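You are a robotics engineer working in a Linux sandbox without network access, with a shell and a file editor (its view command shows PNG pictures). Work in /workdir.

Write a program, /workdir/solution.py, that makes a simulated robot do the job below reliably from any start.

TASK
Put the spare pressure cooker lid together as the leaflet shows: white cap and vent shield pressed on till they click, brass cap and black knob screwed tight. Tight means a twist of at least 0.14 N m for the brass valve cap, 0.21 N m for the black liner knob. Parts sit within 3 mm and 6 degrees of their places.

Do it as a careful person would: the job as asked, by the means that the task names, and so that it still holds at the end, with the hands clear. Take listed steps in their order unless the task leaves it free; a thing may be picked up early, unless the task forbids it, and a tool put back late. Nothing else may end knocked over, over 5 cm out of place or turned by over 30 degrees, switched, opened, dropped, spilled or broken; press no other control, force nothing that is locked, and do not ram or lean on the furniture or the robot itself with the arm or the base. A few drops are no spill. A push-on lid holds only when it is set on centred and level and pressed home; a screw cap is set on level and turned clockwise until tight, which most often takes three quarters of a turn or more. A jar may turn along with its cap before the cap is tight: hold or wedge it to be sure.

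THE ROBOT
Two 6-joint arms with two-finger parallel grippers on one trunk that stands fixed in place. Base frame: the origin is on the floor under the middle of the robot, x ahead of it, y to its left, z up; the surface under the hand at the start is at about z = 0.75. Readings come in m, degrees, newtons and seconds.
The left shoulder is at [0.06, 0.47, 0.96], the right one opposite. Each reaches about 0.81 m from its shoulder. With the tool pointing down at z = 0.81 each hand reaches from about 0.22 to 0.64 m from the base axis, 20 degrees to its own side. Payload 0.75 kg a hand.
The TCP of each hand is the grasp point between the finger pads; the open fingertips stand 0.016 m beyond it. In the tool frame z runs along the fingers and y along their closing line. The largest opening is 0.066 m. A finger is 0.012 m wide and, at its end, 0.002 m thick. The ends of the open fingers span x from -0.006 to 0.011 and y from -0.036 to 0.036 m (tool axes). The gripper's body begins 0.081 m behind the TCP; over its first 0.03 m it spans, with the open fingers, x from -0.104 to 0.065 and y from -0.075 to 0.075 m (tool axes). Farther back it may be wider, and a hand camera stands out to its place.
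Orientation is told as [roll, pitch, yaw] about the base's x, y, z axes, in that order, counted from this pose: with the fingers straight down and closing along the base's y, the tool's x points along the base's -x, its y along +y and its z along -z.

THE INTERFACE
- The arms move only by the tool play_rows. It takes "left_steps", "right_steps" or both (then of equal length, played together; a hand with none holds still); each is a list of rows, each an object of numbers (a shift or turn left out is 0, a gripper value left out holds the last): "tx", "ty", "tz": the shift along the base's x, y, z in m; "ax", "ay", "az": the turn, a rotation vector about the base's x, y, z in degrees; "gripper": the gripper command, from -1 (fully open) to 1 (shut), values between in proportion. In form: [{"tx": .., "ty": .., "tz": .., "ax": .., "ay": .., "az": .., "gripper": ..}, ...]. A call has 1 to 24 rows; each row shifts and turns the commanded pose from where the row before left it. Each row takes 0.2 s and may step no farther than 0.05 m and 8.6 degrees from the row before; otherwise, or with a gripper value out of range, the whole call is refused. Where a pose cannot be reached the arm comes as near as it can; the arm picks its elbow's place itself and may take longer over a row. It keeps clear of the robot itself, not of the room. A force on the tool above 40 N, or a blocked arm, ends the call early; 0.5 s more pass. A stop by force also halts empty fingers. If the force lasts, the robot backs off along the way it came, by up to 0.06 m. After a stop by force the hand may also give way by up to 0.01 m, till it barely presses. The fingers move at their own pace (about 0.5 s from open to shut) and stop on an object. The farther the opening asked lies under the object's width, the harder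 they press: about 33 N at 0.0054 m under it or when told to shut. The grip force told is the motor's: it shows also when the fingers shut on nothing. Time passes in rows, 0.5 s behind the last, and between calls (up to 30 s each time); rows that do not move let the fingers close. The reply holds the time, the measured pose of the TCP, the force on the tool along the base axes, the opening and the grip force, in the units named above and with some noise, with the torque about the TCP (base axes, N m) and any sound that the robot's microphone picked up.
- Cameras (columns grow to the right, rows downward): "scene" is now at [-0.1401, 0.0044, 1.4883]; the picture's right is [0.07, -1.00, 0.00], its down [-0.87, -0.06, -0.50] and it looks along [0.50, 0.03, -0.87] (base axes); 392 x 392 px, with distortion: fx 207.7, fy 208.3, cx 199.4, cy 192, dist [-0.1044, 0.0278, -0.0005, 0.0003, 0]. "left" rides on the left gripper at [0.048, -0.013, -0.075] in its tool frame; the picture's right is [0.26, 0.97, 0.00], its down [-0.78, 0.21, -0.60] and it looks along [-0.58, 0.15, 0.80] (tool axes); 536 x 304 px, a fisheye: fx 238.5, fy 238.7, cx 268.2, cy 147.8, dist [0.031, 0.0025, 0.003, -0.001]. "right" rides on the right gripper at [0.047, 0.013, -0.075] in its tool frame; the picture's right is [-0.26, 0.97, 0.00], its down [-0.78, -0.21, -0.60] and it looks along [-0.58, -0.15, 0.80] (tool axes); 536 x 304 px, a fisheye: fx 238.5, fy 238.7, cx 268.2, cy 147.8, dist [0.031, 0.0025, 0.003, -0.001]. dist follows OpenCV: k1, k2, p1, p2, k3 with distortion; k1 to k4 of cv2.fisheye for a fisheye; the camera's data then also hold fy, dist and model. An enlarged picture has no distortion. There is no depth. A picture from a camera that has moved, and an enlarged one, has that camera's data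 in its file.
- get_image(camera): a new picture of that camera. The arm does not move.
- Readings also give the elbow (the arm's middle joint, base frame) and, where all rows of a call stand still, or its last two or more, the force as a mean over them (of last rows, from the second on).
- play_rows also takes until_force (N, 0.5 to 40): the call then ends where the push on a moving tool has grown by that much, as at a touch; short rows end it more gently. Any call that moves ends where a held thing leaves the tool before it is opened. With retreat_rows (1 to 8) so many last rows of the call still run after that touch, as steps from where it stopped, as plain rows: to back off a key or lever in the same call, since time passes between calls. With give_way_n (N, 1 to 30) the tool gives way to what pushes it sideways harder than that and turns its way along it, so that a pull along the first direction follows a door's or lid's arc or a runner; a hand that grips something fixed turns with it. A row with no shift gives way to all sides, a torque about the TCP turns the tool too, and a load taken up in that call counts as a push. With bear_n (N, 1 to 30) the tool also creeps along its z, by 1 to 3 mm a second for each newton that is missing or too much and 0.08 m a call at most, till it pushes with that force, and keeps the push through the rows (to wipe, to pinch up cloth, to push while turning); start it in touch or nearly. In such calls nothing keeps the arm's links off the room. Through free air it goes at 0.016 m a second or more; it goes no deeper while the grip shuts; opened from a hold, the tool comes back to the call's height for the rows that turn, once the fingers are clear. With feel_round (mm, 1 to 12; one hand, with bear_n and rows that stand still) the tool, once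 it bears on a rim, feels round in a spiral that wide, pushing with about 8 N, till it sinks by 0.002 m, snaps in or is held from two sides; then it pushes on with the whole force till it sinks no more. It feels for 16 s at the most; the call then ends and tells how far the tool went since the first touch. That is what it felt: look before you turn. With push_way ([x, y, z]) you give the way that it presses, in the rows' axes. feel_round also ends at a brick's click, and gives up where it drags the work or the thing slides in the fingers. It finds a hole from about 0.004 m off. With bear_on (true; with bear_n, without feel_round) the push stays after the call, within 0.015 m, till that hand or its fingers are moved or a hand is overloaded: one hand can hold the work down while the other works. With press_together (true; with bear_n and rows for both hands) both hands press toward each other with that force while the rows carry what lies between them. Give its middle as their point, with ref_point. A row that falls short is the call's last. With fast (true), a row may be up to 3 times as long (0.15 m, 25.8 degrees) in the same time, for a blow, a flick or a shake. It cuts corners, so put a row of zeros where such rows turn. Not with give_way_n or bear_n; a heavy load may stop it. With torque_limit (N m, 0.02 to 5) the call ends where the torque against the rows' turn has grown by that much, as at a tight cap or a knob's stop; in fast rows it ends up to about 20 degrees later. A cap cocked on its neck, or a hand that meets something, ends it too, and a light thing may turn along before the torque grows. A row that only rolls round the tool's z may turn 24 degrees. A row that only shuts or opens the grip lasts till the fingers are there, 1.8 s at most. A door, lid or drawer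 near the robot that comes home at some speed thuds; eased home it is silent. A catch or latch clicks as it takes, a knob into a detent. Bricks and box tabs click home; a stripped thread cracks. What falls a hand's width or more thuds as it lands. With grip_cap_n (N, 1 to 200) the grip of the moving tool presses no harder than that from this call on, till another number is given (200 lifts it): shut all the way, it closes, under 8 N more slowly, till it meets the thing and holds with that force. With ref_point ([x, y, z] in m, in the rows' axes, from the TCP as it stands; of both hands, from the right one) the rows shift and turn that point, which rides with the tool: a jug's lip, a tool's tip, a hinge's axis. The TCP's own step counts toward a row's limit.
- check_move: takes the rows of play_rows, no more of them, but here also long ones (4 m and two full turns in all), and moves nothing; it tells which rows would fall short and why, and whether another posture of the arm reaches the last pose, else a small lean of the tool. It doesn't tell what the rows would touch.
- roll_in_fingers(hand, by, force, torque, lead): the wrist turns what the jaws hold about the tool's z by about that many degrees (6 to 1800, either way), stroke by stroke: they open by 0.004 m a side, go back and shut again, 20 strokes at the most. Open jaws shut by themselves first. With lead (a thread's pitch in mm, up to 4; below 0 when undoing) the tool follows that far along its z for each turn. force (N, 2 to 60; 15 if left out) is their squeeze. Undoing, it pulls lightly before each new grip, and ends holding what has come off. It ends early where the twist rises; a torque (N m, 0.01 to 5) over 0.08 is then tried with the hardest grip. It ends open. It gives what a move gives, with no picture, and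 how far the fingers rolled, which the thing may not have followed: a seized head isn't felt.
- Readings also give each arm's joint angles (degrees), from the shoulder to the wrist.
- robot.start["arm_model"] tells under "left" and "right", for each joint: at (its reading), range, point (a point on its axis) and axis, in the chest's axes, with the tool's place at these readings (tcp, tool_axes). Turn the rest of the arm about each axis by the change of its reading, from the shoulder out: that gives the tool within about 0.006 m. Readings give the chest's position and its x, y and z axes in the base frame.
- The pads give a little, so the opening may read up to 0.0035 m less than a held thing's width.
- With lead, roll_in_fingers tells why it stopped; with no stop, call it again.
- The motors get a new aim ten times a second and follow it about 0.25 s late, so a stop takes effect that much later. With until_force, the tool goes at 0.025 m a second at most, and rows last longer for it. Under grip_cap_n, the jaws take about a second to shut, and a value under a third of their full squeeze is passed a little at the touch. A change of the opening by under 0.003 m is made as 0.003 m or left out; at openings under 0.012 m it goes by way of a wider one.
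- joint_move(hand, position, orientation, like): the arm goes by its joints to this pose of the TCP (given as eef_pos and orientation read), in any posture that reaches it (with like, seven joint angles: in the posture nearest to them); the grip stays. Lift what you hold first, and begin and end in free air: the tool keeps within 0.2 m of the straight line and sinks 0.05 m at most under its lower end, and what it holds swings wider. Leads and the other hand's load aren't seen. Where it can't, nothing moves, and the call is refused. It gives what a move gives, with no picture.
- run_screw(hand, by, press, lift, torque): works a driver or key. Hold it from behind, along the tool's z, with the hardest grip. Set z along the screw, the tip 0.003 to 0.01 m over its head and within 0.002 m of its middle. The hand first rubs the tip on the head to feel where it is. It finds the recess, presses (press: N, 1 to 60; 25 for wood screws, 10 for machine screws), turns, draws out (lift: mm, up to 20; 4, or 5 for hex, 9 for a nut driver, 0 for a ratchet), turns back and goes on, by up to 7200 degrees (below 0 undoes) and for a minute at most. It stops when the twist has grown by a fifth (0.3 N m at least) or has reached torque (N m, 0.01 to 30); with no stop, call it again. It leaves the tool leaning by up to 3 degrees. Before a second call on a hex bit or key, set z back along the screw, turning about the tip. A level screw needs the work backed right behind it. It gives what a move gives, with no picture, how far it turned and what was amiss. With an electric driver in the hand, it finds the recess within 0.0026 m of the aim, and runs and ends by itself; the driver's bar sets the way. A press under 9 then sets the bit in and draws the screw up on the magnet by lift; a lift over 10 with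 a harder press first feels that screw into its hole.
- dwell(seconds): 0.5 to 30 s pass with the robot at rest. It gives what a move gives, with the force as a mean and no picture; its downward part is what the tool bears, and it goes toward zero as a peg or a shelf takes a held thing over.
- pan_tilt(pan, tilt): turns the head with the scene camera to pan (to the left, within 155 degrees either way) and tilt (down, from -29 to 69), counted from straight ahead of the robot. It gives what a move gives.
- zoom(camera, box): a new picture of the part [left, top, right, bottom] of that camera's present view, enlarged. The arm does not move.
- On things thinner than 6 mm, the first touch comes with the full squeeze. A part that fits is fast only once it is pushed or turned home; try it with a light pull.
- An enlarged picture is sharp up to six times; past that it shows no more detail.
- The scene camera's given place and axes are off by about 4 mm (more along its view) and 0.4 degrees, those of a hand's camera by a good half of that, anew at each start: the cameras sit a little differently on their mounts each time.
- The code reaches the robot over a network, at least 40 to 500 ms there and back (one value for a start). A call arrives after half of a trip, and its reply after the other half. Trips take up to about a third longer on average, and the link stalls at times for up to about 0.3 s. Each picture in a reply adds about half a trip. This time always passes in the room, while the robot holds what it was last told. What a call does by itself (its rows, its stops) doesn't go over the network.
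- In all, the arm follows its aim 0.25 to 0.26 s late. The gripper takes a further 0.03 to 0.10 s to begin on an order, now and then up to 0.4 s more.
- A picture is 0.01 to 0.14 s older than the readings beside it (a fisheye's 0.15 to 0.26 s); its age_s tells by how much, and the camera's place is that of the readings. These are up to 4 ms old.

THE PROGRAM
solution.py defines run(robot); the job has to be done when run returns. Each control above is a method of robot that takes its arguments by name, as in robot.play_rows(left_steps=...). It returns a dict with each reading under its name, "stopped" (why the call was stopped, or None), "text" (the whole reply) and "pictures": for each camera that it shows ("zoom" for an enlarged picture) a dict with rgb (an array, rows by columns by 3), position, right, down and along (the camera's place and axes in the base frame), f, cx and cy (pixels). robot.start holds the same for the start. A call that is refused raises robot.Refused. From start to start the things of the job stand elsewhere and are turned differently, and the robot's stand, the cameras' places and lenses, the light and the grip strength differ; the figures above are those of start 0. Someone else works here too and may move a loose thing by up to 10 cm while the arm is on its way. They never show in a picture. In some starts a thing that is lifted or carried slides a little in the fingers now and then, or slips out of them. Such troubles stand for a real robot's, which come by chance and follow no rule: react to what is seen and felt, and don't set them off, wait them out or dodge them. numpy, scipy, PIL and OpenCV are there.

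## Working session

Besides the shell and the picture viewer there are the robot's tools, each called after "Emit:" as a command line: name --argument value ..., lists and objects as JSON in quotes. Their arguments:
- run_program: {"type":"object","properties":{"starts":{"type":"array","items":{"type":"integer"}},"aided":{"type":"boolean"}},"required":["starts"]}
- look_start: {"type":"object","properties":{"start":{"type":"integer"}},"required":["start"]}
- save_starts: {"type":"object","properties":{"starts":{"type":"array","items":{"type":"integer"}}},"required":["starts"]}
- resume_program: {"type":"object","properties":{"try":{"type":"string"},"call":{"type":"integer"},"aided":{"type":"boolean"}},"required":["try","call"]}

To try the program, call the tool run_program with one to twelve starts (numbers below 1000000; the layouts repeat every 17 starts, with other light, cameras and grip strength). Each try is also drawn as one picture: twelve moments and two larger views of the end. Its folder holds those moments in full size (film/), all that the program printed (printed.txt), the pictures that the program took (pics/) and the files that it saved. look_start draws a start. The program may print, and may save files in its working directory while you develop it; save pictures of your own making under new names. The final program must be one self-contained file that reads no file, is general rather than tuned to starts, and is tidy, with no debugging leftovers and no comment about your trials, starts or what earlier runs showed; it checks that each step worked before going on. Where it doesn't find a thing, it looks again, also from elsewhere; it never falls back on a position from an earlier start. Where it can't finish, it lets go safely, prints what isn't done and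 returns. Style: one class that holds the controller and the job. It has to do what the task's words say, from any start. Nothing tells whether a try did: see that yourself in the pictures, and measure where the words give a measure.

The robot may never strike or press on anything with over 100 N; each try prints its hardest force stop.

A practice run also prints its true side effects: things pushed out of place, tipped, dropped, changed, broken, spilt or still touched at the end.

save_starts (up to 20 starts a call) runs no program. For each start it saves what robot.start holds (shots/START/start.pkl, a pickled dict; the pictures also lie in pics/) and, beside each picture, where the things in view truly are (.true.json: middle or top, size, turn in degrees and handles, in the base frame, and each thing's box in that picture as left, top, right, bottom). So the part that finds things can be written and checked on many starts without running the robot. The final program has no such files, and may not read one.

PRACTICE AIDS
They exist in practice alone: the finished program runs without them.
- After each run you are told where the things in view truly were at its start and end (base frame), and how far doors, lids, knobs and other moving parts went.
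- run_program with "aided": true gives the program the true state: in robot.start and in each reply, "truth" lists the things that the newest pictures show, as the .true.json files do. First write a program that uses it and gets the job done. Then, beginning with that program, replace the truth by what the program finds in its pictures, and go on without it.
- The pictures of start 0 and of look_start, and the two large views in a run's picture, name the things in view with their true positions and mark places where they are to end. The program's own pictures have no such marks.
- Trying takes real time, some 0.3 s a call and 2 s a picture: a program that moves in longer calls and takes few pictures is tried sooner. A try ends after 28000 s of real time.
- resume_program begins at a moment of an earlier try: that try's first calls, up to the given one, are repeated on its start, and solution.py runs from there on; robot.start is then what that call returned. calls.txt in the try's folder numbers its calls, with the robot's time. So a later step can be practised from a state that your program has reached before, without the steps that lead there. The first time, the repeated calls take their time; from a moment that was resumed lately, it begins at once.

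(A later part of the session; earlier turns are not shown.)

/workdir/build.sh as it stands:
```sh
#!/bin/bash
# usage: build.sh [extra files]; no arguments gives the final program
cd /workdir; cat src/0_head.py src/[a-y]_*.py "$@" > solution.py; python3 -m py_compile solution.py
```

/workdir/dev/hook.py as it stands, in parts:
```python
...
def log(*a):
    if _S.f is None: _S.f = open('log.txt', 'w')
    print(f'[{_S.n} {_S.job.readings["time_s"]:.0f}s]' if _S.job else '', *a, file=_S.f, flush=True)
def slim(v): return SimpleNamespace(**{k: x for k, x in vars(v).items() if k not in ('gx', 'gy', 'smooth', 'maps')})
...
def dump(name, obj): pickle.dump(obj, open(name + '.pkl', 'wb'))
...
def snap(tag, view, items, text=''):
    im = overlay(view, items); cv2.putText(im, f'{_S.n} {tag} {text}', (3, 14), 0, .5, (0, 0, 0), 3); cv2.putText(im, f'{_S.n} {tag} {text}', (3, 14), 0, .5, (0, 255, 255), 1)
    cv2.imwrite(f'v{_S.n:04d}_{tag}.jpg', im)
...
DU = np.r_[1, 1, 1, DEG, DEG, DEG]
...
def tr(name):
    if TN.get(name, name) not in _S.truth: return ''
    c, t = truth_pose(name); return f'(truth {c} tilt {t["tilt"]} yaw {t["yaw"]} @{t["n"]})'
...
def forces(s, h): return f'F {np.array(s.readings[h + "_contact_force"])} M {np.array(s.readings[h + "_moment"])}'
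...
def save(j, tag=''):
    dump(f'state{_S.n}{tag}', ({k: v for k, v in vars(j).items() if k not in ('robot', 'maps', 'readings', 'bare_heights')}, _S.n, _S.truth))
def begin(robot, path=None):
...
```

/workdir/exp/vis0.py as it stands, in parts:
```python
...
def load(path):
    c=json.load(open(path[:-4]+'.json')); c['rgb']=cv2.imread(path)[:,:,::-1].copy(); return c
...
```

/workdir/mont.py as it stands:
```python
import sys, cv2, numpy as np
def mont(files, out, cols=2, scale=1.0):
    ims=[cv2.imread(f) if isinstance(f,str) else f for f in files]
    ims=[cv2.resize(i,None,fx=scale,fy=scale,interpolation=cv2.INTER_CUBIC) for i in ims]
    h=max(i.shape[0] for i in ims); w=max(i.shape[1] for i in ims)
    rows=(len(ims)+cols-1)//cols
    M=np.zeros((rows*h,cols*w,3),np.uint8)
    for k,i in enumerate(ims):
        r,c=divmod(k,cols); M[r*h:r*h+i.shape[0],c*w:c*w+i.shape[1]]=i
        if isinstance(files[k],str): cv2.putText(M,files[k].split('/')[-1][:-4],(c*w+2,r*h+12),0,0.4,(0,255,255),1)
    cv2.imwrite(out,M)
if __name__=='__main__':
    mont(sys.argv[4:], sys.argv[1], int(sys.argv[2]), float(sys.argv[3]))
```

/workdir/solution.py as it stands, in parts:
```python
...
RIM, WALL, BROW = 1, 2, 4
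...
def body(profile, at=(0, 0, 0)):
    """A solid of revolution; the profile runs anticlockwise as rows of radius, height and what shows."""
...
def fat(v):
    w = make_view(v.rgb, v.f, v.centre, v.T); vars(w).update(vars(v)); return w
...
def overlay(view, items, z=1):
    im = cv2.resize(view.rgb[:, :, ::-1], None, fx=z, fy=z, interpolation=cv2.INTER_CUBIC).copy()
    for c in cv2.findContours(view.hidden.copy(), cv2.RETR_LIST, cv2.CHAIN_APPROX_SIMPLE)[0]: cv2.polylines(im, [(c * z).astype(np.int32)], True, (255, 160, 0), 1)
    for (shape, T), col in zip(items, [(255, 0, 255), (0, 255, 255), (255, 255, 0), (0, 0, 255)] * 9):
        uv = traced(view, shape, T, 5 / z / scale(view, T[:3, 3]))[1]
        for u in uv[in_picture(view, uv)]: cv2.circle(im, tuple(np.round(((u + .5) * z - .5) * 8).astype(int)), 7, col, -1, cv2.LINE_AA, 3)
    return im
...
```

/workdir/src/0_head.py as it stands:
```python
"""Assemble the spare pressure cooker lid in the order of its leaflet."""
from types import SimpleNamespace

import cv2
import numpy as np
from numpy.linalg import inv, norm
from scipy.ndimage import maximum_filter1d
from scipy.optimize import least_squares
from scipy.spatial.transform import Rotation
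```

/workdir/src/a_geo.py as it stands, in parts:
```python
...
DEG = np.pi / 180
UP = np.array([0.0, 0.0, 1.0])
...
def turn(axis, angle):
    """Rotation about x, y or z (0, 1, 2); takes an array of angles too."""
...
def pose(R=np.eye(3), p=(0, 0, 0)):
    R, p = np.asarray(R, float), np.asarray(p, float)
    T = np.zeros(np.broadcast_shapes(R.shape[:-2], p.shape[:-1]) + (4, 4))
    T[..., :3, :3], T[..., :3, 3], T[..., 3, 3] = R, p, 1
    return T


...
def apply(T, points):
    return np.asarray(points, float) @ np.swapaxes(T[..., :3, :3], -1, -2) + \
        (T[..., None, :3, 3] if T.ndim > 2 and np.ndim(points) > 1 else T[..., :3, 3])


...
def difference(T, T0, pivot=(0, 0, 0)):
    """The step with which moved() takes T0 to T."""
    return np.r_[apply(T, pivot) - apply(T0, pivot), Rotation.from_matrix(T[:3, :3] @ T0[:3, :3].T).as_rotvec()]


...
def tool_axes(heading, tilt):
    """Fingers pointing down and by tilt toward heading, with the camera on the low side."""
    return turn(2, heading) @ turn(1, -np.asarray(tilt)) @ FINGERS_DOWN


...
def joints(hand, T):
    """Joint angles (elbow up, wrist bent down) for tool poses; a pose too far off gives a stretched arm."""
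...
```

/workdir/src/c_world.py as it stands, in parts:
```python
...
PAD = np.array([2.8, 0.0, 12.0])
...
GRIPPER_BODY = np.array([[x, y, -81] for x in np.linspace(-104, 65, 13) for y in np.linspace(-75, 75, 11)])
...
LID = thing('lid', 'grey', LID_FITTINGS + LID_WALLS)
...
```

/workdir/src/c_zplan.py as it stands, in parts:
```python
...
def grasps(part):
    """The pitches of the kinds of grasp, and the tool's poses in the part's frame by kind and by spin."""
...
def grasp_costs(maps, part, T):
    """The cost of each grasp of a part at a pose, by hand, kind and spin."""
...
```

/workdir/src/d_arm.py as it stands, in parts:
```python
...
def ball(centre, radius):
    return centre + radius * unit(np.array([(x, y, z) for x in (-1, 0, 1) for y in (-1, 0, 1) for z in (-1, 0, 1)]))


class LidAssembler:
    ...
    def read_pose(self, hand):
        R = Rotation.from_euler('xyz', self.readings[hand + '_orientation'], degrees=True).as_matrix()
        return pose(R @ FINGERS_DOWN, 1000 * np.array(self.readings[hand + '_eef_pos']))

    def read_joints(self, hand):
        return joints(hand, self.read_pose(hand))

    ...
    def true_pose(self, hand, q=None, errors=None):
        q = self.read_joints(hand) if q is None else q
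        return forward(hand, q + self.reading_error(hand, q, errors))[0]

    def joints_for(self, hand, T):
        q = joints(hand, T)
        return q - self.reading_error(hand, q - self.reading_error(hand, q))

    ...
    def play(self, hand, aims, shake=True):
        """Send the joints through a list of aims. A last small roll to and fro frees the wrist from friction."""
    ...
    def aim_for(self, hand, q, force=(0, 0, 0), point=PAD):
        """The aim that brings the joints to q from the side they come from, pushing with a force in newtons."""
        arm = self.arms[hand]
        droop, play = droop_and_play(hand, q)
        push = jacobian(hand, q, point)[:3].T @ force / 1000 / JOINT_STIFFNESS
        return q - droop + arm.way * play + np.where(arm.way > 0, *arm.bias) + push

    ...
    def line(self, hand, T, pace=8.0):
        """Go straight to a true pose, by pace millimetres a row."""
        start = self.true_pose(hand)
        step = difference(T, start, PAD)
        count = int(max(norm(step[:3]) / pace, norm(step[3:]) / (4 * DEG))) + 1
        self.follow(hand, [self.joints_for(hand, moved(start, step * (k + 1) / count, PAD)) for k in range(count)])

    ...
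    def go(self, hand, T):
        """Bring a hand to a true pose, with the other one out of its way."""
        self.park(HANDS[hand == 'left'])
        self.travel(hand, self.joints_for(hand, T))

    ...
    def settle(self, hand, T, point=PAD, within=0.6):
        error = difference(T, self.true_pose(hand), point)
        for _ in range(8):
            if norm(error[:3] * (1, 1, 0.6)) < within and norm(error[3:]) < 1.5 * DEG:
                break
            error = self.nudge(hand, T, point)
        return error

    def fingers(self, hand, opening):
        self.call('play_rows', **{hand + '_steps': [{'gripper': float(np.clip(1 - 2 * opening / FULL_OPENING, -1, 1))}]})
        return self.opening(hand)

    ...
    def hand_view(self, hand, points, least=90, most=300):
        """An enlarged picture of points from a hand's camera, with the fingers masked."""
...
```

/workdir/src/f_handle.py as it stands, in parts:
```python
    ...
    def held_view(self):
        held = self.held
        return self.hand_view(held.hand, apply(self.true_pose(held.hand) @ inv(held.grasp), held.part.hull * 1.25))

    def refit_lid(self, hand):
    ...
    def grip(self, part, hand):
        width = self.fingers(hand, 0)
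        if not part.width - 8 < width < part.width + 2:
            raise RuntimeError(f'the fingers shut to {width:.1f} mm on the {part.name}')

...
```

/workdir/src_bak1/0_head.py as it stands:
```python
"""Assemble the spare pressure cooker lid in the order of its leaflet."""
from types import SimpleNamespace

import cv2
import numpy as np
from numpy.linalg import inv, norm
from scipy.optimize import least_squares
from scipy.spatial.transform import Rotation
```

Emit:
resume_program --try "020_start51" --call 269 --aided true

```text
start 51: the program ran to its end; ended at 716 s after 150 calls; force stops 0; side effects: relid valve cap is still touched; picture: runs/021_start51/film.png
truly, at the start (base frame, m): red float middle [0.37, 0.121, 0.762], turned -53.0 degrees; safety valve plunger middle [0.347, -0.219, 0.763], turned -154.0 degrees; blue sealing ring middle [0.603, 0.408, 0.772], turned 79.0 degrees; aluminum liner plate middle [0.648, -0.308, 0.771], turned -8.0 degrees; white float cap middle [0.395, 0.038, 0.769], turned 148.0 degrees; brass valve cap middle [0.456, -0.164, 0.776], turned 66.0 degrees; vent shield middle [0.347, -0.237, 0.762], turned 35.0 degrees; black liner knob middle [0.366, -0.382, 0.76], turned -46.0 degrees; spare cooker lid middle [0.538, 0.03, 0.797], turned -90.0 degrees; green prep board middle [0.563, 0.03, 0.762], turned -90.0 degrees
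truly, at the end (base frame, m): red float middle [0.566, -0.015, 0.812], turned -73.0 degrees; blue sealing ring middle [0.603, 0.408, 0.772], turned 79.0 degrees; aluminum liner plate middle [0.648, -0.308, 0.771], turned -9.0 degrees; white float cap middle [0.566, -0.015, 0.824], turned 174.0 degrees; brass valve cap middle [0.48, 0.023, 0.821], turned -126.0 degrees; vent shield middle [0.317, -0.18, 0.763], turned 30.0 degrees; black liner knob middle [0.366, -0.382, 0.76], turned -46.0 degrees; spare cooker lid middle [0.531, 0.028, 0.799], turned -85.0 degrees; green prep board middle [0.563, 0.03, 0.762], turned -90.0 degrees; cooker lid leaflet middle [0.838, 0.03, 0.883], turned -90.0 degrees; tray divider middle [0.373, 0.791, 0.788], turned -90.0 degrees; tray divider middle [0.338, 0.791, 0.788], turned -90.0 degrees
```

```bash
cd /workdir/runs/021_start51 && cat log.txt | cut -c1-420; ls *.pkl
```

```text
[269 482s] [(-45, np.float64(1.4)), (-40, np.float64(1.0)), (-35, np.float64(0.8)), (-30, np.float64(0.7)), (-25, np.float64(0.6)), (-20, np.float64(0.6)), (-15, np.float64(0.5)), (-10, np.float64(0.5)), (-5, np.float64(0.5)), (0, np.float64(0.5)), (5, np.float64(0.5)), (10, np.float64(0.6)), (15, np.float64(0.6)), (20, np.float64(0.7)), (25, np.float64(0.8)), (30, np.float64(1.0)), (35, np.float64(1.4))]
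[271 485s] spin -15 z 11.1 [-0.8 -3.2 -0.  -0.7  0.6 -0.2] lag [-0.   0.1 -0.1  0.6 -0.8 -0.4] F [-13.7 -17.   10. ] M [ 0.09 -0.01  0.04] M6 -0.01 (truth [485.  27. 821.] tilt 0 yaw 5.0 @271) (truth [537.  29. 797.] tilt 0 yaw -89.0 @271
[273 488s] spin -30 z 11.0 [-0.5 -3.1 -0.1 -0.3  1.   0.4] lag [ 0.3  0.2 -0.2  0.  -0.5  1. ] F [-12.2 -15.4   9.3] M [-0.04 -0.03  0.09] M6 -0.10 (truth [485.  27. 821.] tilt 0 yaw -10.0 @273) (truth [537.  29. 797.] tilt 0 yaw -89.0 @273
[275 490s] spin -45 z 10.9 [-0.3 -2.6 -0.2 -0.1  1.7 -0.2] lag [ 0.4 -0.4  1.   0.  -1.4  0.8] F [-13.4 -19.2  10.7] M [-0.03 -0.01  0.11] M6 -0.11 (truth [485.  28. 821.] tilt 0 yaw -26.0 @275) (truth [537.  29. 797.] tilt 0 yaw -89.0 @275
[277 494s]  fingers 39.0 -> 38.7 F 0.0
[280 503s]  lidfit 0.57 [-1.05 -0.53  0.36 -0.07 -0.39  1.2 ]
[288 516s]  settle 8x [-1.82 -1.75 -4.61 -0.06 -0.23 -0.13]
[289 517s]  fingers 0.0 -> 26.0 F 32.1
[291 519s] spin 30 z 13.1 [-0.2  0.6  4.4 -0.5 -1.   0.8] lag [-0.4 -1.9  0.9  0.  -0.5 -0.4] F [-4.4 -2.8  0.5] M [ 0.24 -0.09  0.01] M6 -0.04 (truth [485.  27. 821.] tilt 0 yaw -42.0 @291) (truth [537.  29. 797.] tilt 0 yaw -88.0 @291
[293 521s] spin 15 z 14.1 [ 0.4  0.1  1.9 -0.7 -0.6  0.8] lag [-0.3 -2.4  1.4  0.4 -0.8 -0.3] F [12.3 13.2  0.1] M [0.   0.07 0.11] M6 -0.07 (truth [485.  27. 821.] tilt 0 yaw -57.0 @293) (truth [537.  29. 797.] tilt 0 yaw -88.0 @293
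[295 524s] spin 0 z 14.4 [ 0.9 -0.3  0.6 -0.2 -0.4  0.9] lag [-0.1 -2.3  0.8  0.1  0.   0.6] F [11.7 12.9 -0.7] M [-0.23  0.14  0.02] M6 -0.03 (truth [485.  27. 821.] tilt 0 yaw -72.0 @295) (truth [537.  28. 797.] tilt 0 yaw -88.0 @295
[297 526s] spin -15 z 14.5 [ 1.1 -1.1  0.3 -0.3  0.2  0.2] lag [ 0.   0.1  0.4  0.4 -0.6  0.2] F [-10.  -12.4   9.8] M [-0.01 -0.03  0.05] M6 -0.06 (truth [484.  26. 821.] tilt 0 yaw -87.0 @297) (truth [536.  28. 797.] tilt 0 yaw -88.0 @297
[299 529s] spin -30 z 14.5 [ 1.8 -1.4 -0.1 -0.3  0.9  0.2] lag [ 0.3 -0.3  1.3  0.1 -1.4  0.9] F [-6.  -9.  13.2] M [-0.31  0.16  0.02] M6 -0.12 (truth [485.  27. 820.] tilt 0 yaw -103.0 @299) (truth [536.  28. 797.] tilt 0 yaw -88.0 @299
[301 531s] spin -45 z 14.3 [ 2.2 -1.8 -0.3  0.   1.1  0. ] lag [ 0.4 -0.4  1.3  0.3 -1.3  1. ] F [-12.2 -17.5  12.4] M [ 0.06 -0.03  0.09] M6 -0.05 (truth [485.  27. 820.] tilt 0 yaw -118.0 @301) (truth [537.  29. 797.] tilt 0 yaw -88.0 @301
[303 534s]  fingers 39.0 -> 38.7 F 0.1
[306 543s]  lidfit 0.57 [-0.59 -0.17  0.21 -0.01 -0.04  0.69]
[314 555s]  settle 8x [-1.65 -1.07 -2.78  0.11 -0.06 -0.35]
[315 556s]  fingers 0.0 -> 25.7 F 31.9
[317 558s] spin 30 z 15.7 [ 0.8  1.6  2.7 -0.3 -1.   0.6] lag [-0.4 -2.3  1.3 -0.1  0.1 -0.4] F [15.4 16.7 -0.3] M [0.03 0.11 0.08] M6 -0.02 (truth [485.  28. 820.] tilt 0 yaw -135.0 @317) (truth [537.  29. 797.] tilt 0 yaw -88.0 @317
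[319 561s] spin 15 z 16.3 [ 0.5  0.3  1.2 -0.4 -0.8  0.6] lag [-0.3 -2.2  0.8  0.3  0.4 -0.2] F [13.4 13.6 -0.6] M [-0.05  0.1   0.06] M6 -0.02 (truth [484.  27. 820.] tilt 0 yaw -150.0 @319) (truth [536.  29. 797.] tilt 0 yaw -88.0 @319
[321 564s] spin 0 z 16.5 [ 0.2 -0.6  0.4 -0.4 -0.3  0.6] lag [-0.2 -2.3  0.8  0.3  0.1  0.1] F [12.2 14.3  0.3] M [-0.12  0.07  0.08] M6 -0.08 (truth [484.  26. 820.] tilt 0 yaw -165.0 @321) (truth [536.  29. 797.] tilt 0 yaw -87.0 @321
[323 566s] spin -15 z 16.4 [ 0.4 -1.2 -0.1 -0.5  0.5 -0.4] lag [-0.1 -0.7  0.7  0.7 -0.9 -0.6] F [-11.2 -14.1   6.5] M [0.17 0.02 0.05] M6 0.02 (truth [484.  26. 820.] tilt 0 yaw 180.0 @323) (truth [535.  29. 797.] tilt 0 yaw -87.0 @323
[325 569s] spin -30 z 16.4 [ 0.8 -1.5 -0.1 -0.1  0.9 -0.1] lag [ 0.2 -0.7  0.7  0.2 -0.8  0.4] F [ -8.1 -12.2   4.6] M [ 0.13 -0.11  0.1 ] M6 -0.06 (truth [484.  26. 820.] tilt 0 yaw 165.0 @325) (truth [535.  29. 797.] tilt 0 yaw -87.0 @325
[327 571s] spin -45 z 16.3 [ 1.1 -1.8 -0.2  0.1  1.5 -0.2] lag [ 0.4 -0.9  1.3 -0.1 -1.1  1. ] F [-11.9 -16.4   7.7] M [0.03 0.05 0.1 ] M6 -0.07 (truth [484.  26. 820.] tilt 0 yaw 150.0 @327) (truth [536.  29. 797.] tilt 0 yaw -87.0 @327
[329 574s]  fingers 39.0 -> 38.7 F 0.0
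[332 582s]  lidfit 0.61 [-2.3  -0.5  -0.15 -0.03  0.03  1.22]
[340 595s]  settle 8x [ 0.33  0.73 10.33  1.05 -1.05 -0.22]
[341 596s]  fingers 0.0 -> 25.5 F 32.1
[343 598s] spin 30 z 11.2 [ -1.1  -2.6 -10.2  -1.6   0.4   0.6] lag [-0.3 -3.7  1.   0.1 -0.5 -0.2] F [16.6 17.2 -3.8] M [-0.12  0.28  0.05] M6 0.08 (truth [481.  23. 820.] tilt 0 yaw 134.0 @343) (truth [533.  27. 797.] tilt 0 yaw -86.0 @343
[345 600s] spin 15 z 8.4 [-0.8 -2.  -5.6 -1.4  0.5  0.3] lag [-0.2 -3.2  0.9  0.4 -0.6 -0.4] F [10.2 10.1  0.6] M [-0.2   0.34  0.02] M6 0.10 (truth [481.  24. 820.] tilt 0 yaw 118.0 @345) (truth [533.  27. 797.] tilt 0 yaw -86.0 @345
[347 603s] spin 0 z 6.9 [-0.6 -1.9 -2.9 -1.   0.6 -0.3] lag [-0.2 -2.8  0.6  0.7 -0.5 -0.6] F [11.5 11.  -0.8] M [-0.11  0.27  0.04] M6 0.04 (truth [481.  24. 820.] tilt 0 yaw 102.0 @347) (truth [533.  27. 797.] tilt 0 yaw -86.0 @347
[349 606s] spin -15 z 6.2 [-0.  -2.1 -1.5 -0.7  0.9 -0.2] lag [ 0.   0.   0.9  0.2 -0.6  0.4] F [-10.7 -14.5  12.6] M [ 0.04 -0.21  0.03] M6 -0.08 (truth [482.  24. 820.] tilt 0 yaw 87.0 @349) (truth [533.  27. 797.] tilt 0 yaw -86.0 @349
[351 608s] spin -30 z 5.8 [ 0.3 -2.1 -0.8 -0.6  1.2 -0.8] lag [ 0.1 -0.2  1.6  0.4 -1.3  0.4] F [-10.4 -13.4  13.7] M [ 0.03 -0.04  0.07] M6 -0.06 (truth [482.  24. 820.] tilt 0 yaw 72.0 @351) (truth [533.  28. 797.] tilt 0 yaw -86.0 @351
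[353 610s] spin -45 z 5.5 [ 0.4 -2.1 -0.5 -0.4  1.3 -0.5] lag [ 0.2 -0.2  1.6  0.4 -1.1  1. ] F [-5.6 -8.4 13.3] M [-0.2   0.16  0.05] M6 -0.12 (truth [482.  24. 820.] tilt 0 yaw 57.0 @353) (truth [534.  28. 797.] tilt 0 yaw -86.0 @353
[355 613s]  fingers 39.0 -> 39.3 F 0.1
[358 622s]  lidfit 0.37 [-2.79 -3.76 -0.43 -0.4  -0.26 -1.63]
[366 634s]  settle 8x [-1.29 -0.79 -1.75  0.    0.39  0.24]
[367 636s]  fingers 0.0 -> 25.3 F 32.0
[369 638s] spin 30 z 6.5 [ 1.3 -0.5  2.  -0.3 -0.6  0.3] lag [-0.2 -2.1  0.8 -0.3  0.1 -0.4] F [14.9 16.6 -0.6] M [-0.1   0.39  0.07] M6 0.11 (truth [481.  23. 820.] tilt 0 yaw 41.0 @369) (truth [533.  26. 798.] tilt 0 yaw -87.0 @369
[371 640s] spin 15 z 6.8 [ 0.8 -1.   0.5 -0.5 -0.3  0.5] lag [-0.1 -2.3  1.1  0.1 -0.3 -0.2] F [13.8 13.6  0.4] M [-0.04  0.14  0.04] M6 0.02 (truth [480.  23. 819.] tilt 0 yaw 26.0 @371) (truth [532.  26. 797.] tilt 0 yaw -86.0 @371
[373 643s] spin 0 z 6.9 [ 0.6 -1.7  0.3 -0.4 -0.1  0.6] lag [ 0.  -2.1  0.7  0.1  0.1  0.3] F [12.9 13.5 -0.6] M [-0.2   0.13  0.04] M6 -0.04 (truth [480.  22. 819.] tilt 0 yaw 11.0 @373) (truth [532.  26. 797.] tilt 0 yaw -86.0 @373
[375 645s] spin -15 z 6.9 [ 1.  -1.9 -0.1 -0.5  0.5 -0.1] lag [ 0.1  0.3  0.5  0.4 -0.7 -0. ] F [-10.2 -14.   12.2] M [ 0.18 -0.18  0.07] M6 -0.05 (truth [480.  22. 819.] tilt 0 yaw -5.0 @375) (truth [532.  26. 797.] tilt 0 yaw -86.0 @375
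[377 648s] spin -30 z 6.8 [ 1.2 -1.9 -0.2 -0.4  1.  -0.3] lag [ 0.2 -0.   1.2  0.2 -1.4  0.5] F [-10.4 -15.9  12.6] M [ 0.14 -0.08  0.05] M6 0.00 (truth [480.  22. 819.] tilt 0 yaw -20.0 @377) (truth [532.  26. 797.] tilt 0 yaw -86.0 @377
[379 650s] spin -45 z 6.7 [ 1.2 -1.8 -0.1 -0.   1.1  0.2] lag [ 0.4  0.3  0.5  0.5 -0.5  0.9] F [ -8.5 -15.   12.8] M [-0.03  0.04  0.09] M6 -0.09 (truth [480.  23. 819.] tilt 0 yaw -35.0 @379) (truth [532.  26. 797.] tilt 0 yaw -86.0 @379
[381 654s]  fingers 39.0 -> 39.3 F 0.1
[384 662s]  lidfit 0.54 [ 0.08  2.78 -0.03  0.38  0.12  1.61]
[392 675s]  settle 8x [-2.7  -1.92 -7.84 -0.8   0.33  0.16]
[393 676s]  fingers 0.0 -> 25.5 F 31.8
[395 678s] spin 30 z 10.5 [ 1.4  3.4  7.6 -0.  -1.6  0.9] lag [-0.5 -1.7  1.5 -0.1 -0.2 -0.2] F [13.  12.   5.6] M [-0.07  0.21  0.1 ] M6 0.01 (truth [481.  24. 819.] tilt 0 yaw -51.0 @395) (truth [533.  27. 797.] tilt 0 yaw -87.0 @395
[397 681s] spin 15 z 12.2 [ 0.9  2.   3.3 -0.2 -1.   1. ] lag [-0.3 -2.   1.3 -0.1 -0.2  0.2] F [10.8 11.8  0. ] M [0.12 0.02 0.04] M6 -0.01 (truth [479.  23. 819.] tilt 0 yaw -65.0 @397) (truth [531.  27. 797.] tilt 0 yaw -85.0 @397
[399 683s] spin 0 z 12.9 [ 1.2  0.2  1.5 -0.2 -0.6  0.3] lag [-0.2 -2.   0.8  0.5  0.2 -0.4] F [13.2 13.3 -0.1] M [-0.01  0.11  0.03] M6 0.01 (truth [478.  22. 819.] tilt 0 yaw -81.0 @399) (truth [530.  27. 797.] tilt 0 yaw -84.0 @399
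[401 686s] spin -15 z 13.1 [ 1.8 -1.2  0.5  0.  -0.2  0.4] lag [ 0.1 -0.2  0.   0.3  0.3  0.3] F [-3.4 -6.3  4.4] M [ 0.07 -0.12  0.04] M6 -0.05 (truth [478.  22. 819.] tilt 0 yaw -96.0 @401) (truth [530.  27. 797.] tilt 0 yaw -84.0 @401
[403 688s] spin -30 z 13.3 [ 2.4 -2.1  0.2 -0.   0.1  0.1] lag [ 0.3 -0.3  0.2  0.7 -0.1  0.2] F [-5.2 -9.9  4.1] M [ 0.04 -0.12  0.06] M6 -0.06 (truth [478.  22. 819.] tilt 0 yaw -111.0 @403) (truth [530.  27. 797.] tilt 0 yaw -84.0 @403
[405 690s] spin -45 z 13.3 [ 3.  -3.6 -0.   0.1  0.6 -0. ] lag [ 0.5 -0.1 -0.   0.7 -0.1  0.4] F [ -7.6 -13.2   6.5] M [ 0.   -0.02  0.1 ] M6 -0.09 (truth [478.  22. 819.] tilt 0 yaw -125.0 @405) (truth [530.  27. 797.] tilt 0 yaw -84.0 @405
[407 694s]  fingers 39.0 -> 39.3 F 0.1
[410 703s]  lidfit 0.58 [-1.95  0.22  0.49 -0.15  0.09  2.23]
[418 715s]  settle 8x [-1.56 -1.45 -3.04 -0.19 -0.36  0.03]
[419 716s]  fingers 0.0 -> 25.7 F 31.9
state289.pkl
state315.pkl
state341.pkl
state367.pkl
state393.pkl
state419.pkl
```

```bash
cd /workdir && cat > exp/e13.py <<'E'
def lag(j,h):
    return (j.arms[h].aim-j.read_joints(h))/DEG
def run(robot):
    j=begin(robot,'/workdir/runs/020_start51/state269.pkl')
    try:
        held=j.held; h=held.hand; p=held.part; arm=j.arms[h]
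        seatT=j.lid@pose(p=np.r_[p.place[:2],9])
        pitch,holds=grasps(p); c=grasp_costs(j.maps,p,seatT)
        for side in (0,1):
            for k in range(len(pitch)):
                if 10<pitch[k]/DEG<65: log(side,round(pitch[k]/DEG),(c[side,k]<1.2).sum()*7.5,(c[side,k]<0.8).sum()*7.5,c[side,k].min().round(2))
        def about(T,s): 
            axis=j.lid@pose(p=p.place); return axis@pose(turn(2,s))@inv(axis)@T
        def sweep(T,a,b,force,step=3):
            n=int(abs(b-a)/(step*DEG))+1; aims=[]
            last=j.joints_for(h,about(T,a))
            for s in np.linspace(a,b,n+1)[1:]:
                q=j.joints_for(h,about(T,s)); arm.way=np.where(np.abs(q-last)>0.02*DEG,np.sign(q-last),arm.way); last=q
                aims.append(j.aim_for(h,q,-force*UP))
            j.play(h,aims,shake=False)
        mid=inv(j.lid)@j.true_pose(h); s=0; T=j.true_pose(h)
        def report(T,s):
            e=difference(j.true_pose(h),about(T,s),PAD)/DU
            M=np.array(j.readings[h+'_moment'])
            log(f'spin {s/DEG:.0f}',e.round(1),'lag',lag(j,h).round(1),forces(j,h),f'M6 {M@j.read_pose(h)[:3,2]:.2f}')
            return M[2]
        def truth():
            j.held_view(); log(tr(p.name),tr('spare cooker lid'))
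        end=-40*DEG
        for k in range(16):
            while s>end+1e-3:
                sweep(T,s,s-10*DEG,15); s-=10*DEG
                if report(T,s)>0.22:
                    log('TIGHT'); save(j); truth()
                    for _ in range(25):
                        sweep(T,s,s-1.5*DEG,15); s-=1.5*DEG; report(T,s); truth()
                    return
            j.play(h,[j.aim_for(h,j.read_joints(h))],shake=False)
            j.fingers(h,p.width+16); sweep(j.lid@mid,-40*DEG,30*DEG,0,5); j.refit_lid(h); log(tr(p.name),tr('spare cooker lid'))
            j.settle(h,about(j.lid@mid,30*DEG),within=1.3); j.grip(p,h); T=j.true_pose(h); s=0; end=-70*DEG; save(j)
    except Exception: log(traceback.format_exc())
E
./build.sh dev/hook.py exp/e13.py
```

```text
(no output)
```

Emit:
resume_program --try "020_start51" --call 269 --aided true

```text
start 51: the program ran to its end; ended at 518 s after 21 calls; force stops 0; side effects: none; picture: runs/022_start51/film.png
truly, at the start (base frame, m): red float middle [0.37, 0.121, 0.762], turned -53.0 degrees; safety valve plunger middle [0.347, -0.219, 0.763], turned -154.0 degrees; blue sealing ring middle [0.603, 0.408, 0.772], turned 79.0 degrees; aluminum liner plate middle [0.648, -0.308, 0.771], turned -8.0 degrees; white float cap middle [0.395, 0.038, 0.769], turned 148.0 degrees; brass valve cap middle [0.456, -0.164, 0.776], turned 66.0 degrees; vent shield middle [0.347, -0.237, 0.762], turned 35.0 degrees; black liner knob middle [0.366, -0.382, 0.76], turned -46.0 degrees; spare cooker lid middle [0.538, 0.03, 0.797], turned -90.0 degrees; green prep board middle [0.563, 0.03, 0.762], turned -90.0 degrees
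truly, at the end (base frame, m): red float middle [0.567, 0.0, 0.811], turned -66.0 degrees; blue sealing ring middle [0.603, 0.408, 0.772], turned 79.0 degrees; aluminum liner plate middle [0.648, -0.308, 0.771], turned -9.0 degrees; white float cap middle [0.567, 0.0, 0.823], turned -180.0 degrees; brass valve cap middle [0.477, 0.029, 0.82], turned -92.0 degrees; vent shield middle [0.317, -0.18, 0.763], turned 30.0 degrees; black liner knob middle [0.366, -0.382, 0.76], turned -46.0 degrees; spare cooker lid middle [0.528, 0.039, 0.797], turned -79.0 degrees; green prep board middle [0.563, 0.03, 0.762], turned -90.0 degrees; cooker lid leaflet middle [0.838, 0.03, 0.883], turned -90.0 degrees; tray divider middle [0.373, 0.791, 0.788], turned -90.0 degrees; tray divider middle [0.338, 0.791, 0.788], turned -90.0 degrees
```

```bash
cd /workdir/runs/022_start51 && head -36 log.txt | cut -c1-170; grep -E "truth|settle" log.txt | cut -c1-150| head -24; sed -n '/TIGHT/,$p' log.txt | cut -c1-170 | head -40; ls *.pkl
```

```text
[269 482s] 0 15 97.5 82.5 0.44
[269 482s] 0 20 120.0 112.5 0.25
[269 482s] 0 25 127.5 112.5 0.14
[269 482s] 0 30 135.0 120.0 0.21
[269 482s] 0 35 135.0 82.5 0.27
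[269 482s] 0 40 97.5 67.5 0.31
[269 482s] 0 45 75.0 60.0 0.38
[269 482s] 0 50 75.0 45.0 0.45
[269 482s] 0 55 60.0 15.0 0.58
[269 482s] 0 60 30.0 7.5 0.78
[269 482s] 1 15 0.0 0.0 inf
[269 482s] 1 20 0.0 0.0 inf
[269 482s] 1 25 60.0 37.5 0.67
[269 482s] 1 30 82.5 60.0 0.44
[269 482s] 1 35 90.0 75.0 0.4
[269 482s] 1 40 105.0 52.5 0.44
[269 482s] 1 45 75.0 45.0 0.57
[269 482s] 1 50 60.0 22.5 0.59
[269 482s] 1 55 30.0 7.5 0.78
[269 482s] 1 60 15.0 0.0 1.01
[270 484s] spin -10 [-1.9 -1.5 -0.3 -0.5  0.9  0.2] lag [-0.   1.5  1.3  0.5  0.8  0.3] F [-3.3 -4.7 16.8] M [ 0.14 -0.18  0.08] M6 -0.08
[271 486s] spin -20 [-2.2 -1.7 -1.5  0.1  1.8 -0.3] lag [0.2 1.5 1.3 0.8 0.7 0.5] F [-2.  -2.8 16. ] M [ 0.08 -0.27  0.08] M6 -0.11
[272 488s] spin -30 [-2.5 -1.8 -2.8  0.8  2.6 -0.9] lag [0.5 1.4 1.3 1.4 0.5 0.5] F [-2.7 -8.7 18.2] M [-0.04 -0.28  0.03] M6 -0.10
[273 490s] spin -40 [-3.1 -2.1 -4.6  1.5  3.8 -1. ] lag [0.9 1.4 1.3 1.2 0.3 0.9] F [-1.5 -8.3 17.9] M [-0.09 -0.24  0.1 ] M6 -0.16
[275 492s]  fingers 43.0 -> 43.2 F 0.1
[277 496s]  lidfit 0.56 [-2.19  1.29  0.14  0.08 -0.11  2.41]
[277 496s] (truth [484.  29. 821.] tilt 0 yaw -20.0 @277) (truth [536.  31. 797.] tilt 0 yaw -88.0 @277)
[278 498s]  settle 1x [-0.77 -0.6  -0.49 -0.01  0.11  0.6 ]
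[279 499s]  fingers 0.0 -> 25.3 F 31.8
[280 501s] spin -10 [-5.9 -0.8  0.5 -2.4 -1.5  2. ] lag [-1.1  0.1  1.3 -0.7  0.6 -0.5] F [12.3 16.2 10.5] M [0.   0.4  0.05] M6 0.13
[281 503s] spin -20 [-6.7 -0.4 -0.2 -2.  -0.4  1.7] lag [-0.9 -0.2  1.6 -0.4  0.4 -0.3] F [ 9.7 13.1  8. ] M [0.27 0.08 0.03] M6 0.06
[282 504s] spin -30 [-6.9 -0.8 -0.4 -1.4  0.4  1.2] lag [-0.6 -0.1  1.4 -0.2  0.6  0.1] F [ 9.9 12.6  8.6] M [0.01 0.04 0.01] M6 0.01
[283 506s] spin -40 [-6.8 -0.9 -0.9 -0.7  1.2  0.8] lag [-0.3  1.9  0.7 -0.   0.8  0.7] F [-3.1 -4.1 18.4] M [-0.18 -0.07  0.04] M6 -0.12
[284 508s] spin -50 [-6.8 -0.8 -1.2 -0.3  2.3 -0.2] lag [-0.1  1.5  1.5  0.4 -0.1  0.5] F [-3.9 -4.2 19.7] M [ 0.03 -0.19  0.05] M6 -0.09
[285 509s] spin -60 [-6.8 -0.7 -1.5  0.5  3.1 -0.4] lag [0.2 1.7 1.3 0.5 0.  1.2] F [-5.9 -8.7 19.9] M [-0.11 -0.17  0.13] M6 -0.20
[286 511s] spin -70 [-6.9 -0.8 -2.2  1.5  3.8 -0.8] lag [0.5 1.9 0.8 1.1 0.4 0.8] F [ -4.6 -10.4  20.5] M [-0.15 -0.18  0.03] M6 -0.12
[277 496s] (truth [484.  29. 821.] tilt 0 yaw -20.0 @277) (truth [536.  31. 797.] tilt 0 yaw -88.0 @277)
[278 498s]  settle 1x [-0.77 -0.6  -0.49 -0.01  0.11  0.6 ]
state279.pkl
```

```bash
cd /workdir/runs/022_start51 && tail -n +37 log.txt | cut -c1-170; python3 ../../mont.py /workdir/tmp/m.png 3 0.8 v*.jpg $(ls pics/*.png | tail -1) $(ls film/*.png | tail -3); ls film
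```

```text
[288 514s]  fingers 43.0 -> 43.5 F 0.1
[290 518s] Traceback (most recent call last):
  File "solution.py", line 1516, in run
    j.fingers(h,p.width+16); sweep(j.lid@mid,-40*DEG,30*DEG,0,5); j.refit_lid(h); log(tr(p.name),tr('spare cooker lid'))
                                                                  ~~~~~~~~~~~^^^
  File "solution.py", line 1423, in new
    r = old(self, *a, **k)
  File "solution.py", line 1324, in refit_lid
    raise RuntimeError('the lid is not where it was')
RuntimeError: the lid is not where it was

00_482s.png
01_482s.png
02_482s.png
03_508s.png
04_508s.png
05_508s.png
06_508s.png
07_508s.png
08_508s.png
09_518s.png
10_518s.png
11_518s.png
```

View /workdir/tmp/m.png

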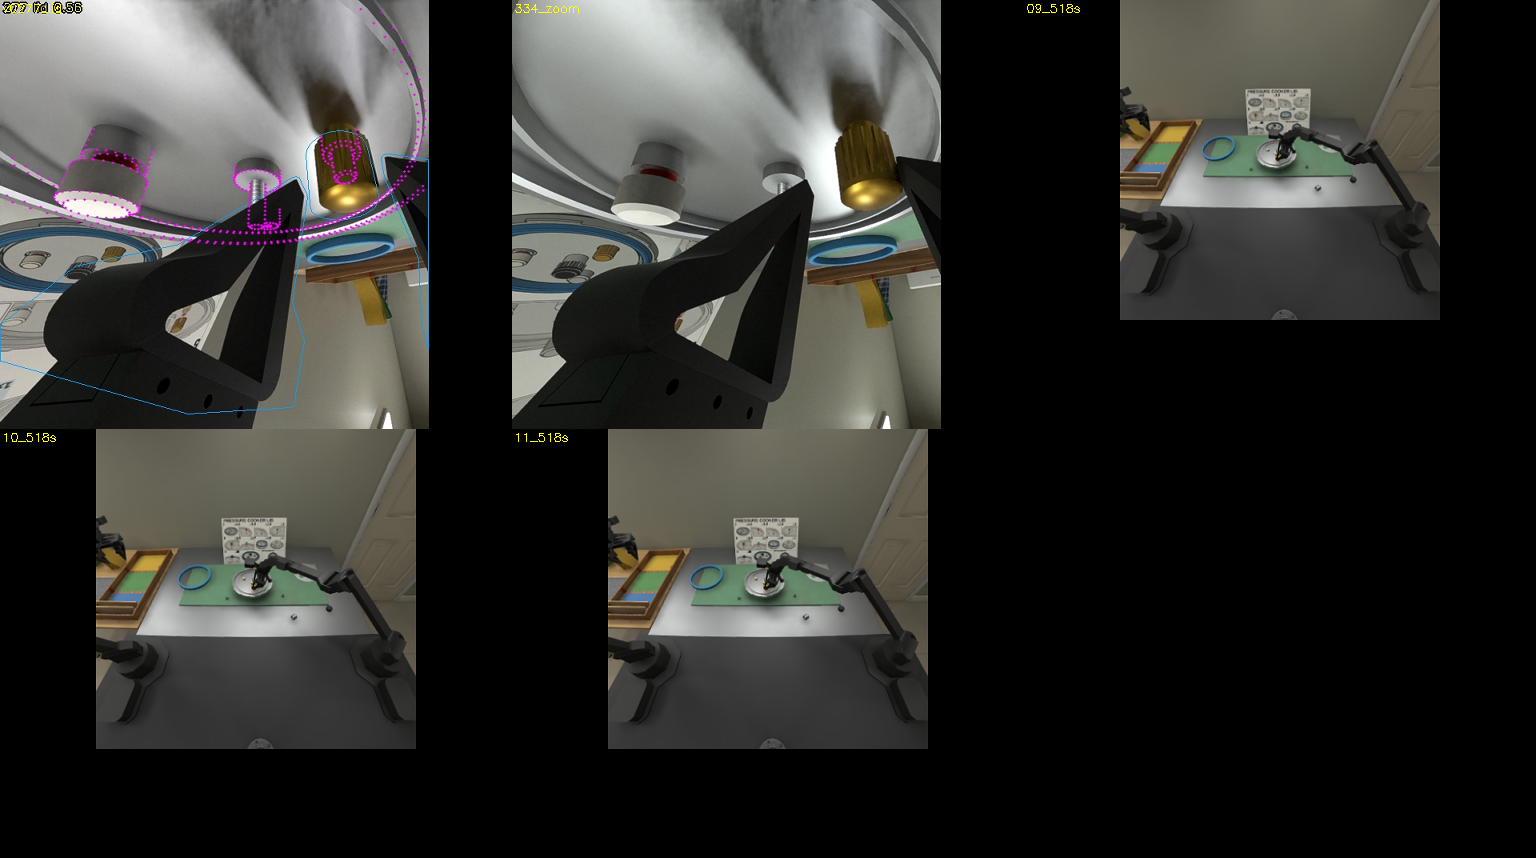

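```bash
cd /workdir && cat > exp/e14.py <<'E'
def run(robot):
    j=begin(robot,'/workdir/runs/020_start51/state231.pkl')
    try:
        h='left'
        for k,(at,hd,pt) in enumerate([((400,160,792),-45,55),((420,140,785),-45,62)]):
            T=pose(tool_axes(hd*DEG,pt*DEG),at); log(joints(h,T)/DEG, apply(T,GRIPPER_BODY)[:,2].min())
            j.go(h,T) if k==0 else j.line(h,T)
            v=j.hand_view(h,apply(j.lid,ball(0,60)+[0,0,-20])); snap('side',v,[(LID.shape,j.lid)]); dump(f'side{k}',(slim(v),j.lid))
    except Exception: log(traceback.format_exc())
E
./build.sh dev/hook.py exp/e14.py
```

```text
(no output)
```

Emit:
resume_program --try "020_start51" --call 231 --aided true

```text
start 51: the program ran to its end; ended at 443 s after 7 calls; force stops 0; side effects: relid board is still touched; picture: runs/023_start51/film.png
truly, at the start (base frame, m): red float middle [0.37, 0.121, 0.762], turned -53.0 degrees; safety valve plunger middle [0.347, -0.219, 0.763], turned -154.0 degrees; blue sealing ring middle [0.603, 0.408, 0.772], turned 79.0 degrees; aluminum liner plate middle [0.648, -0.308, 0.771], turned -8.0 degrees; white float cap middle [0.395, 0.038, 0.769], turned 148.0 degrees; brass valve cap middle [0.456, -0.164, 0.776], turned 66.0 degrees; vent shield middle [0.347, -0.237, 0.762], turned 35.0 degrees; black liner knob middle [0.366, -0.382, 0.76], turned -46.0 degrees; spare cooker lid middle [0.538, 0.03, 0.797], turned -90.0 degrees; green prep board middle [0.563, 0.03, 0.762], turned -90.0 degrees
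truly, at the end (base frame, m): safety valve plunger middle [0.486, 0.03, 0.811], turned 132.0 degrees; blue sealing ring middle [0.603, 0.408, 0.772], turned 79.0 degrees; aluminum liner plate middle [0.648, -0.308, 0.771], turned -9.0 degrees; brass valve cap middle [0.456, -0.164, 0.776], turned 66.0 degrees; vent shield middle [0.317, -0.18, 0.763], turned 30.0 degrees; black liner knob middle [0.366, -0.382, 0.76], turned -46.0 degrees; spare cooker lid middle [0.538, 0.03, 0.797], turned -90.0 degrees; green prep board middle [0.563, 0.03, 0.762], turned -90.0 degrees; cooker lid leaflet middle [0.838, 0.03, 0.883], turned -90.0 degrees
```

```bash
cd /workdir/runs/023_start51 && cat log.txt; python3 ../../mont.py /workdir/tmp/m.png 2 1.1 v*.jpg
```

```text
[231 423s] [ -40.9    29.79  131.53 -174.34   36.39  177.79] 785.2148084656503
[236 441s] [ -41.11   36.41  126.87 -175.16   45.33  178.43] 765.635603049827
```

View /workdir/tmp/m.png

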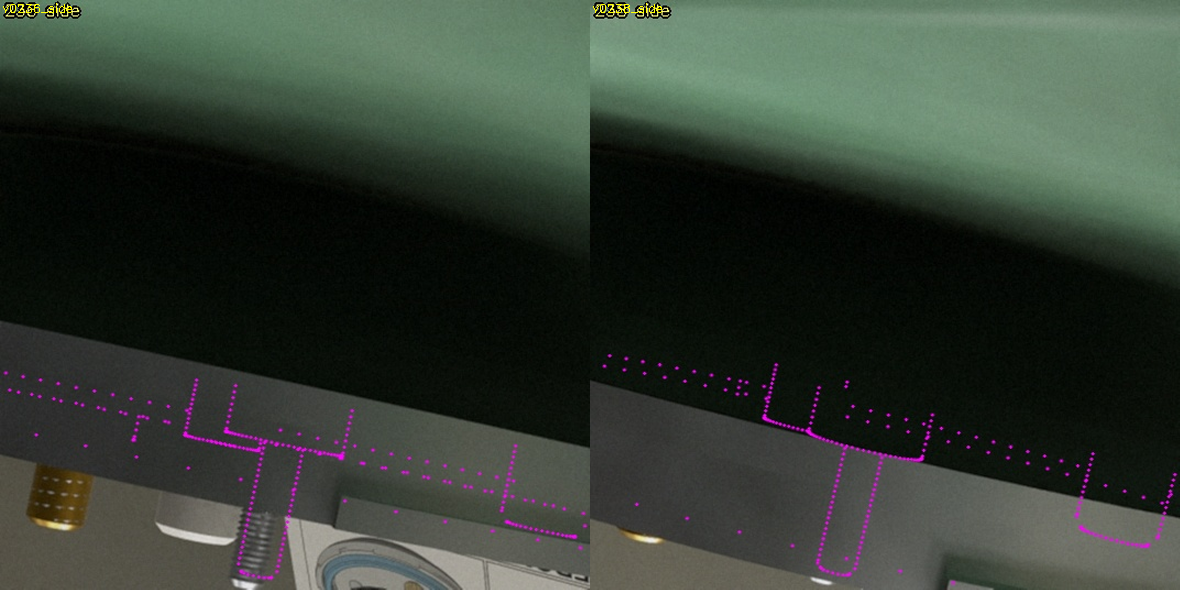

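```bash
cd /workdir && cat > tmp/t.py <<'E'
import sys; sys.path.insert(0,'/workdir')
from solution import *
import solution as S, mont
ims=[]
for k in (0,1):
    v,lid=pickle.load(open(f'runs/023_start51/side{k}.pkl','rb')); v=fat(v)
    v.rgb=np.clip((v.rgb/255.)**0.45*400,0,255).astype(np.uint8)
    items=[([body([(0,-34,0),(r,-34,RIM),(r,-33.9,0),(0,-33.9,0)])],lid) for r in (60,80,100)]
    ims.append(overlay(v,items))
mont.mont(ims,'tmp/m.png',2,1.1)
E
python3 tmp/t.py
```

```text
(no output)
```

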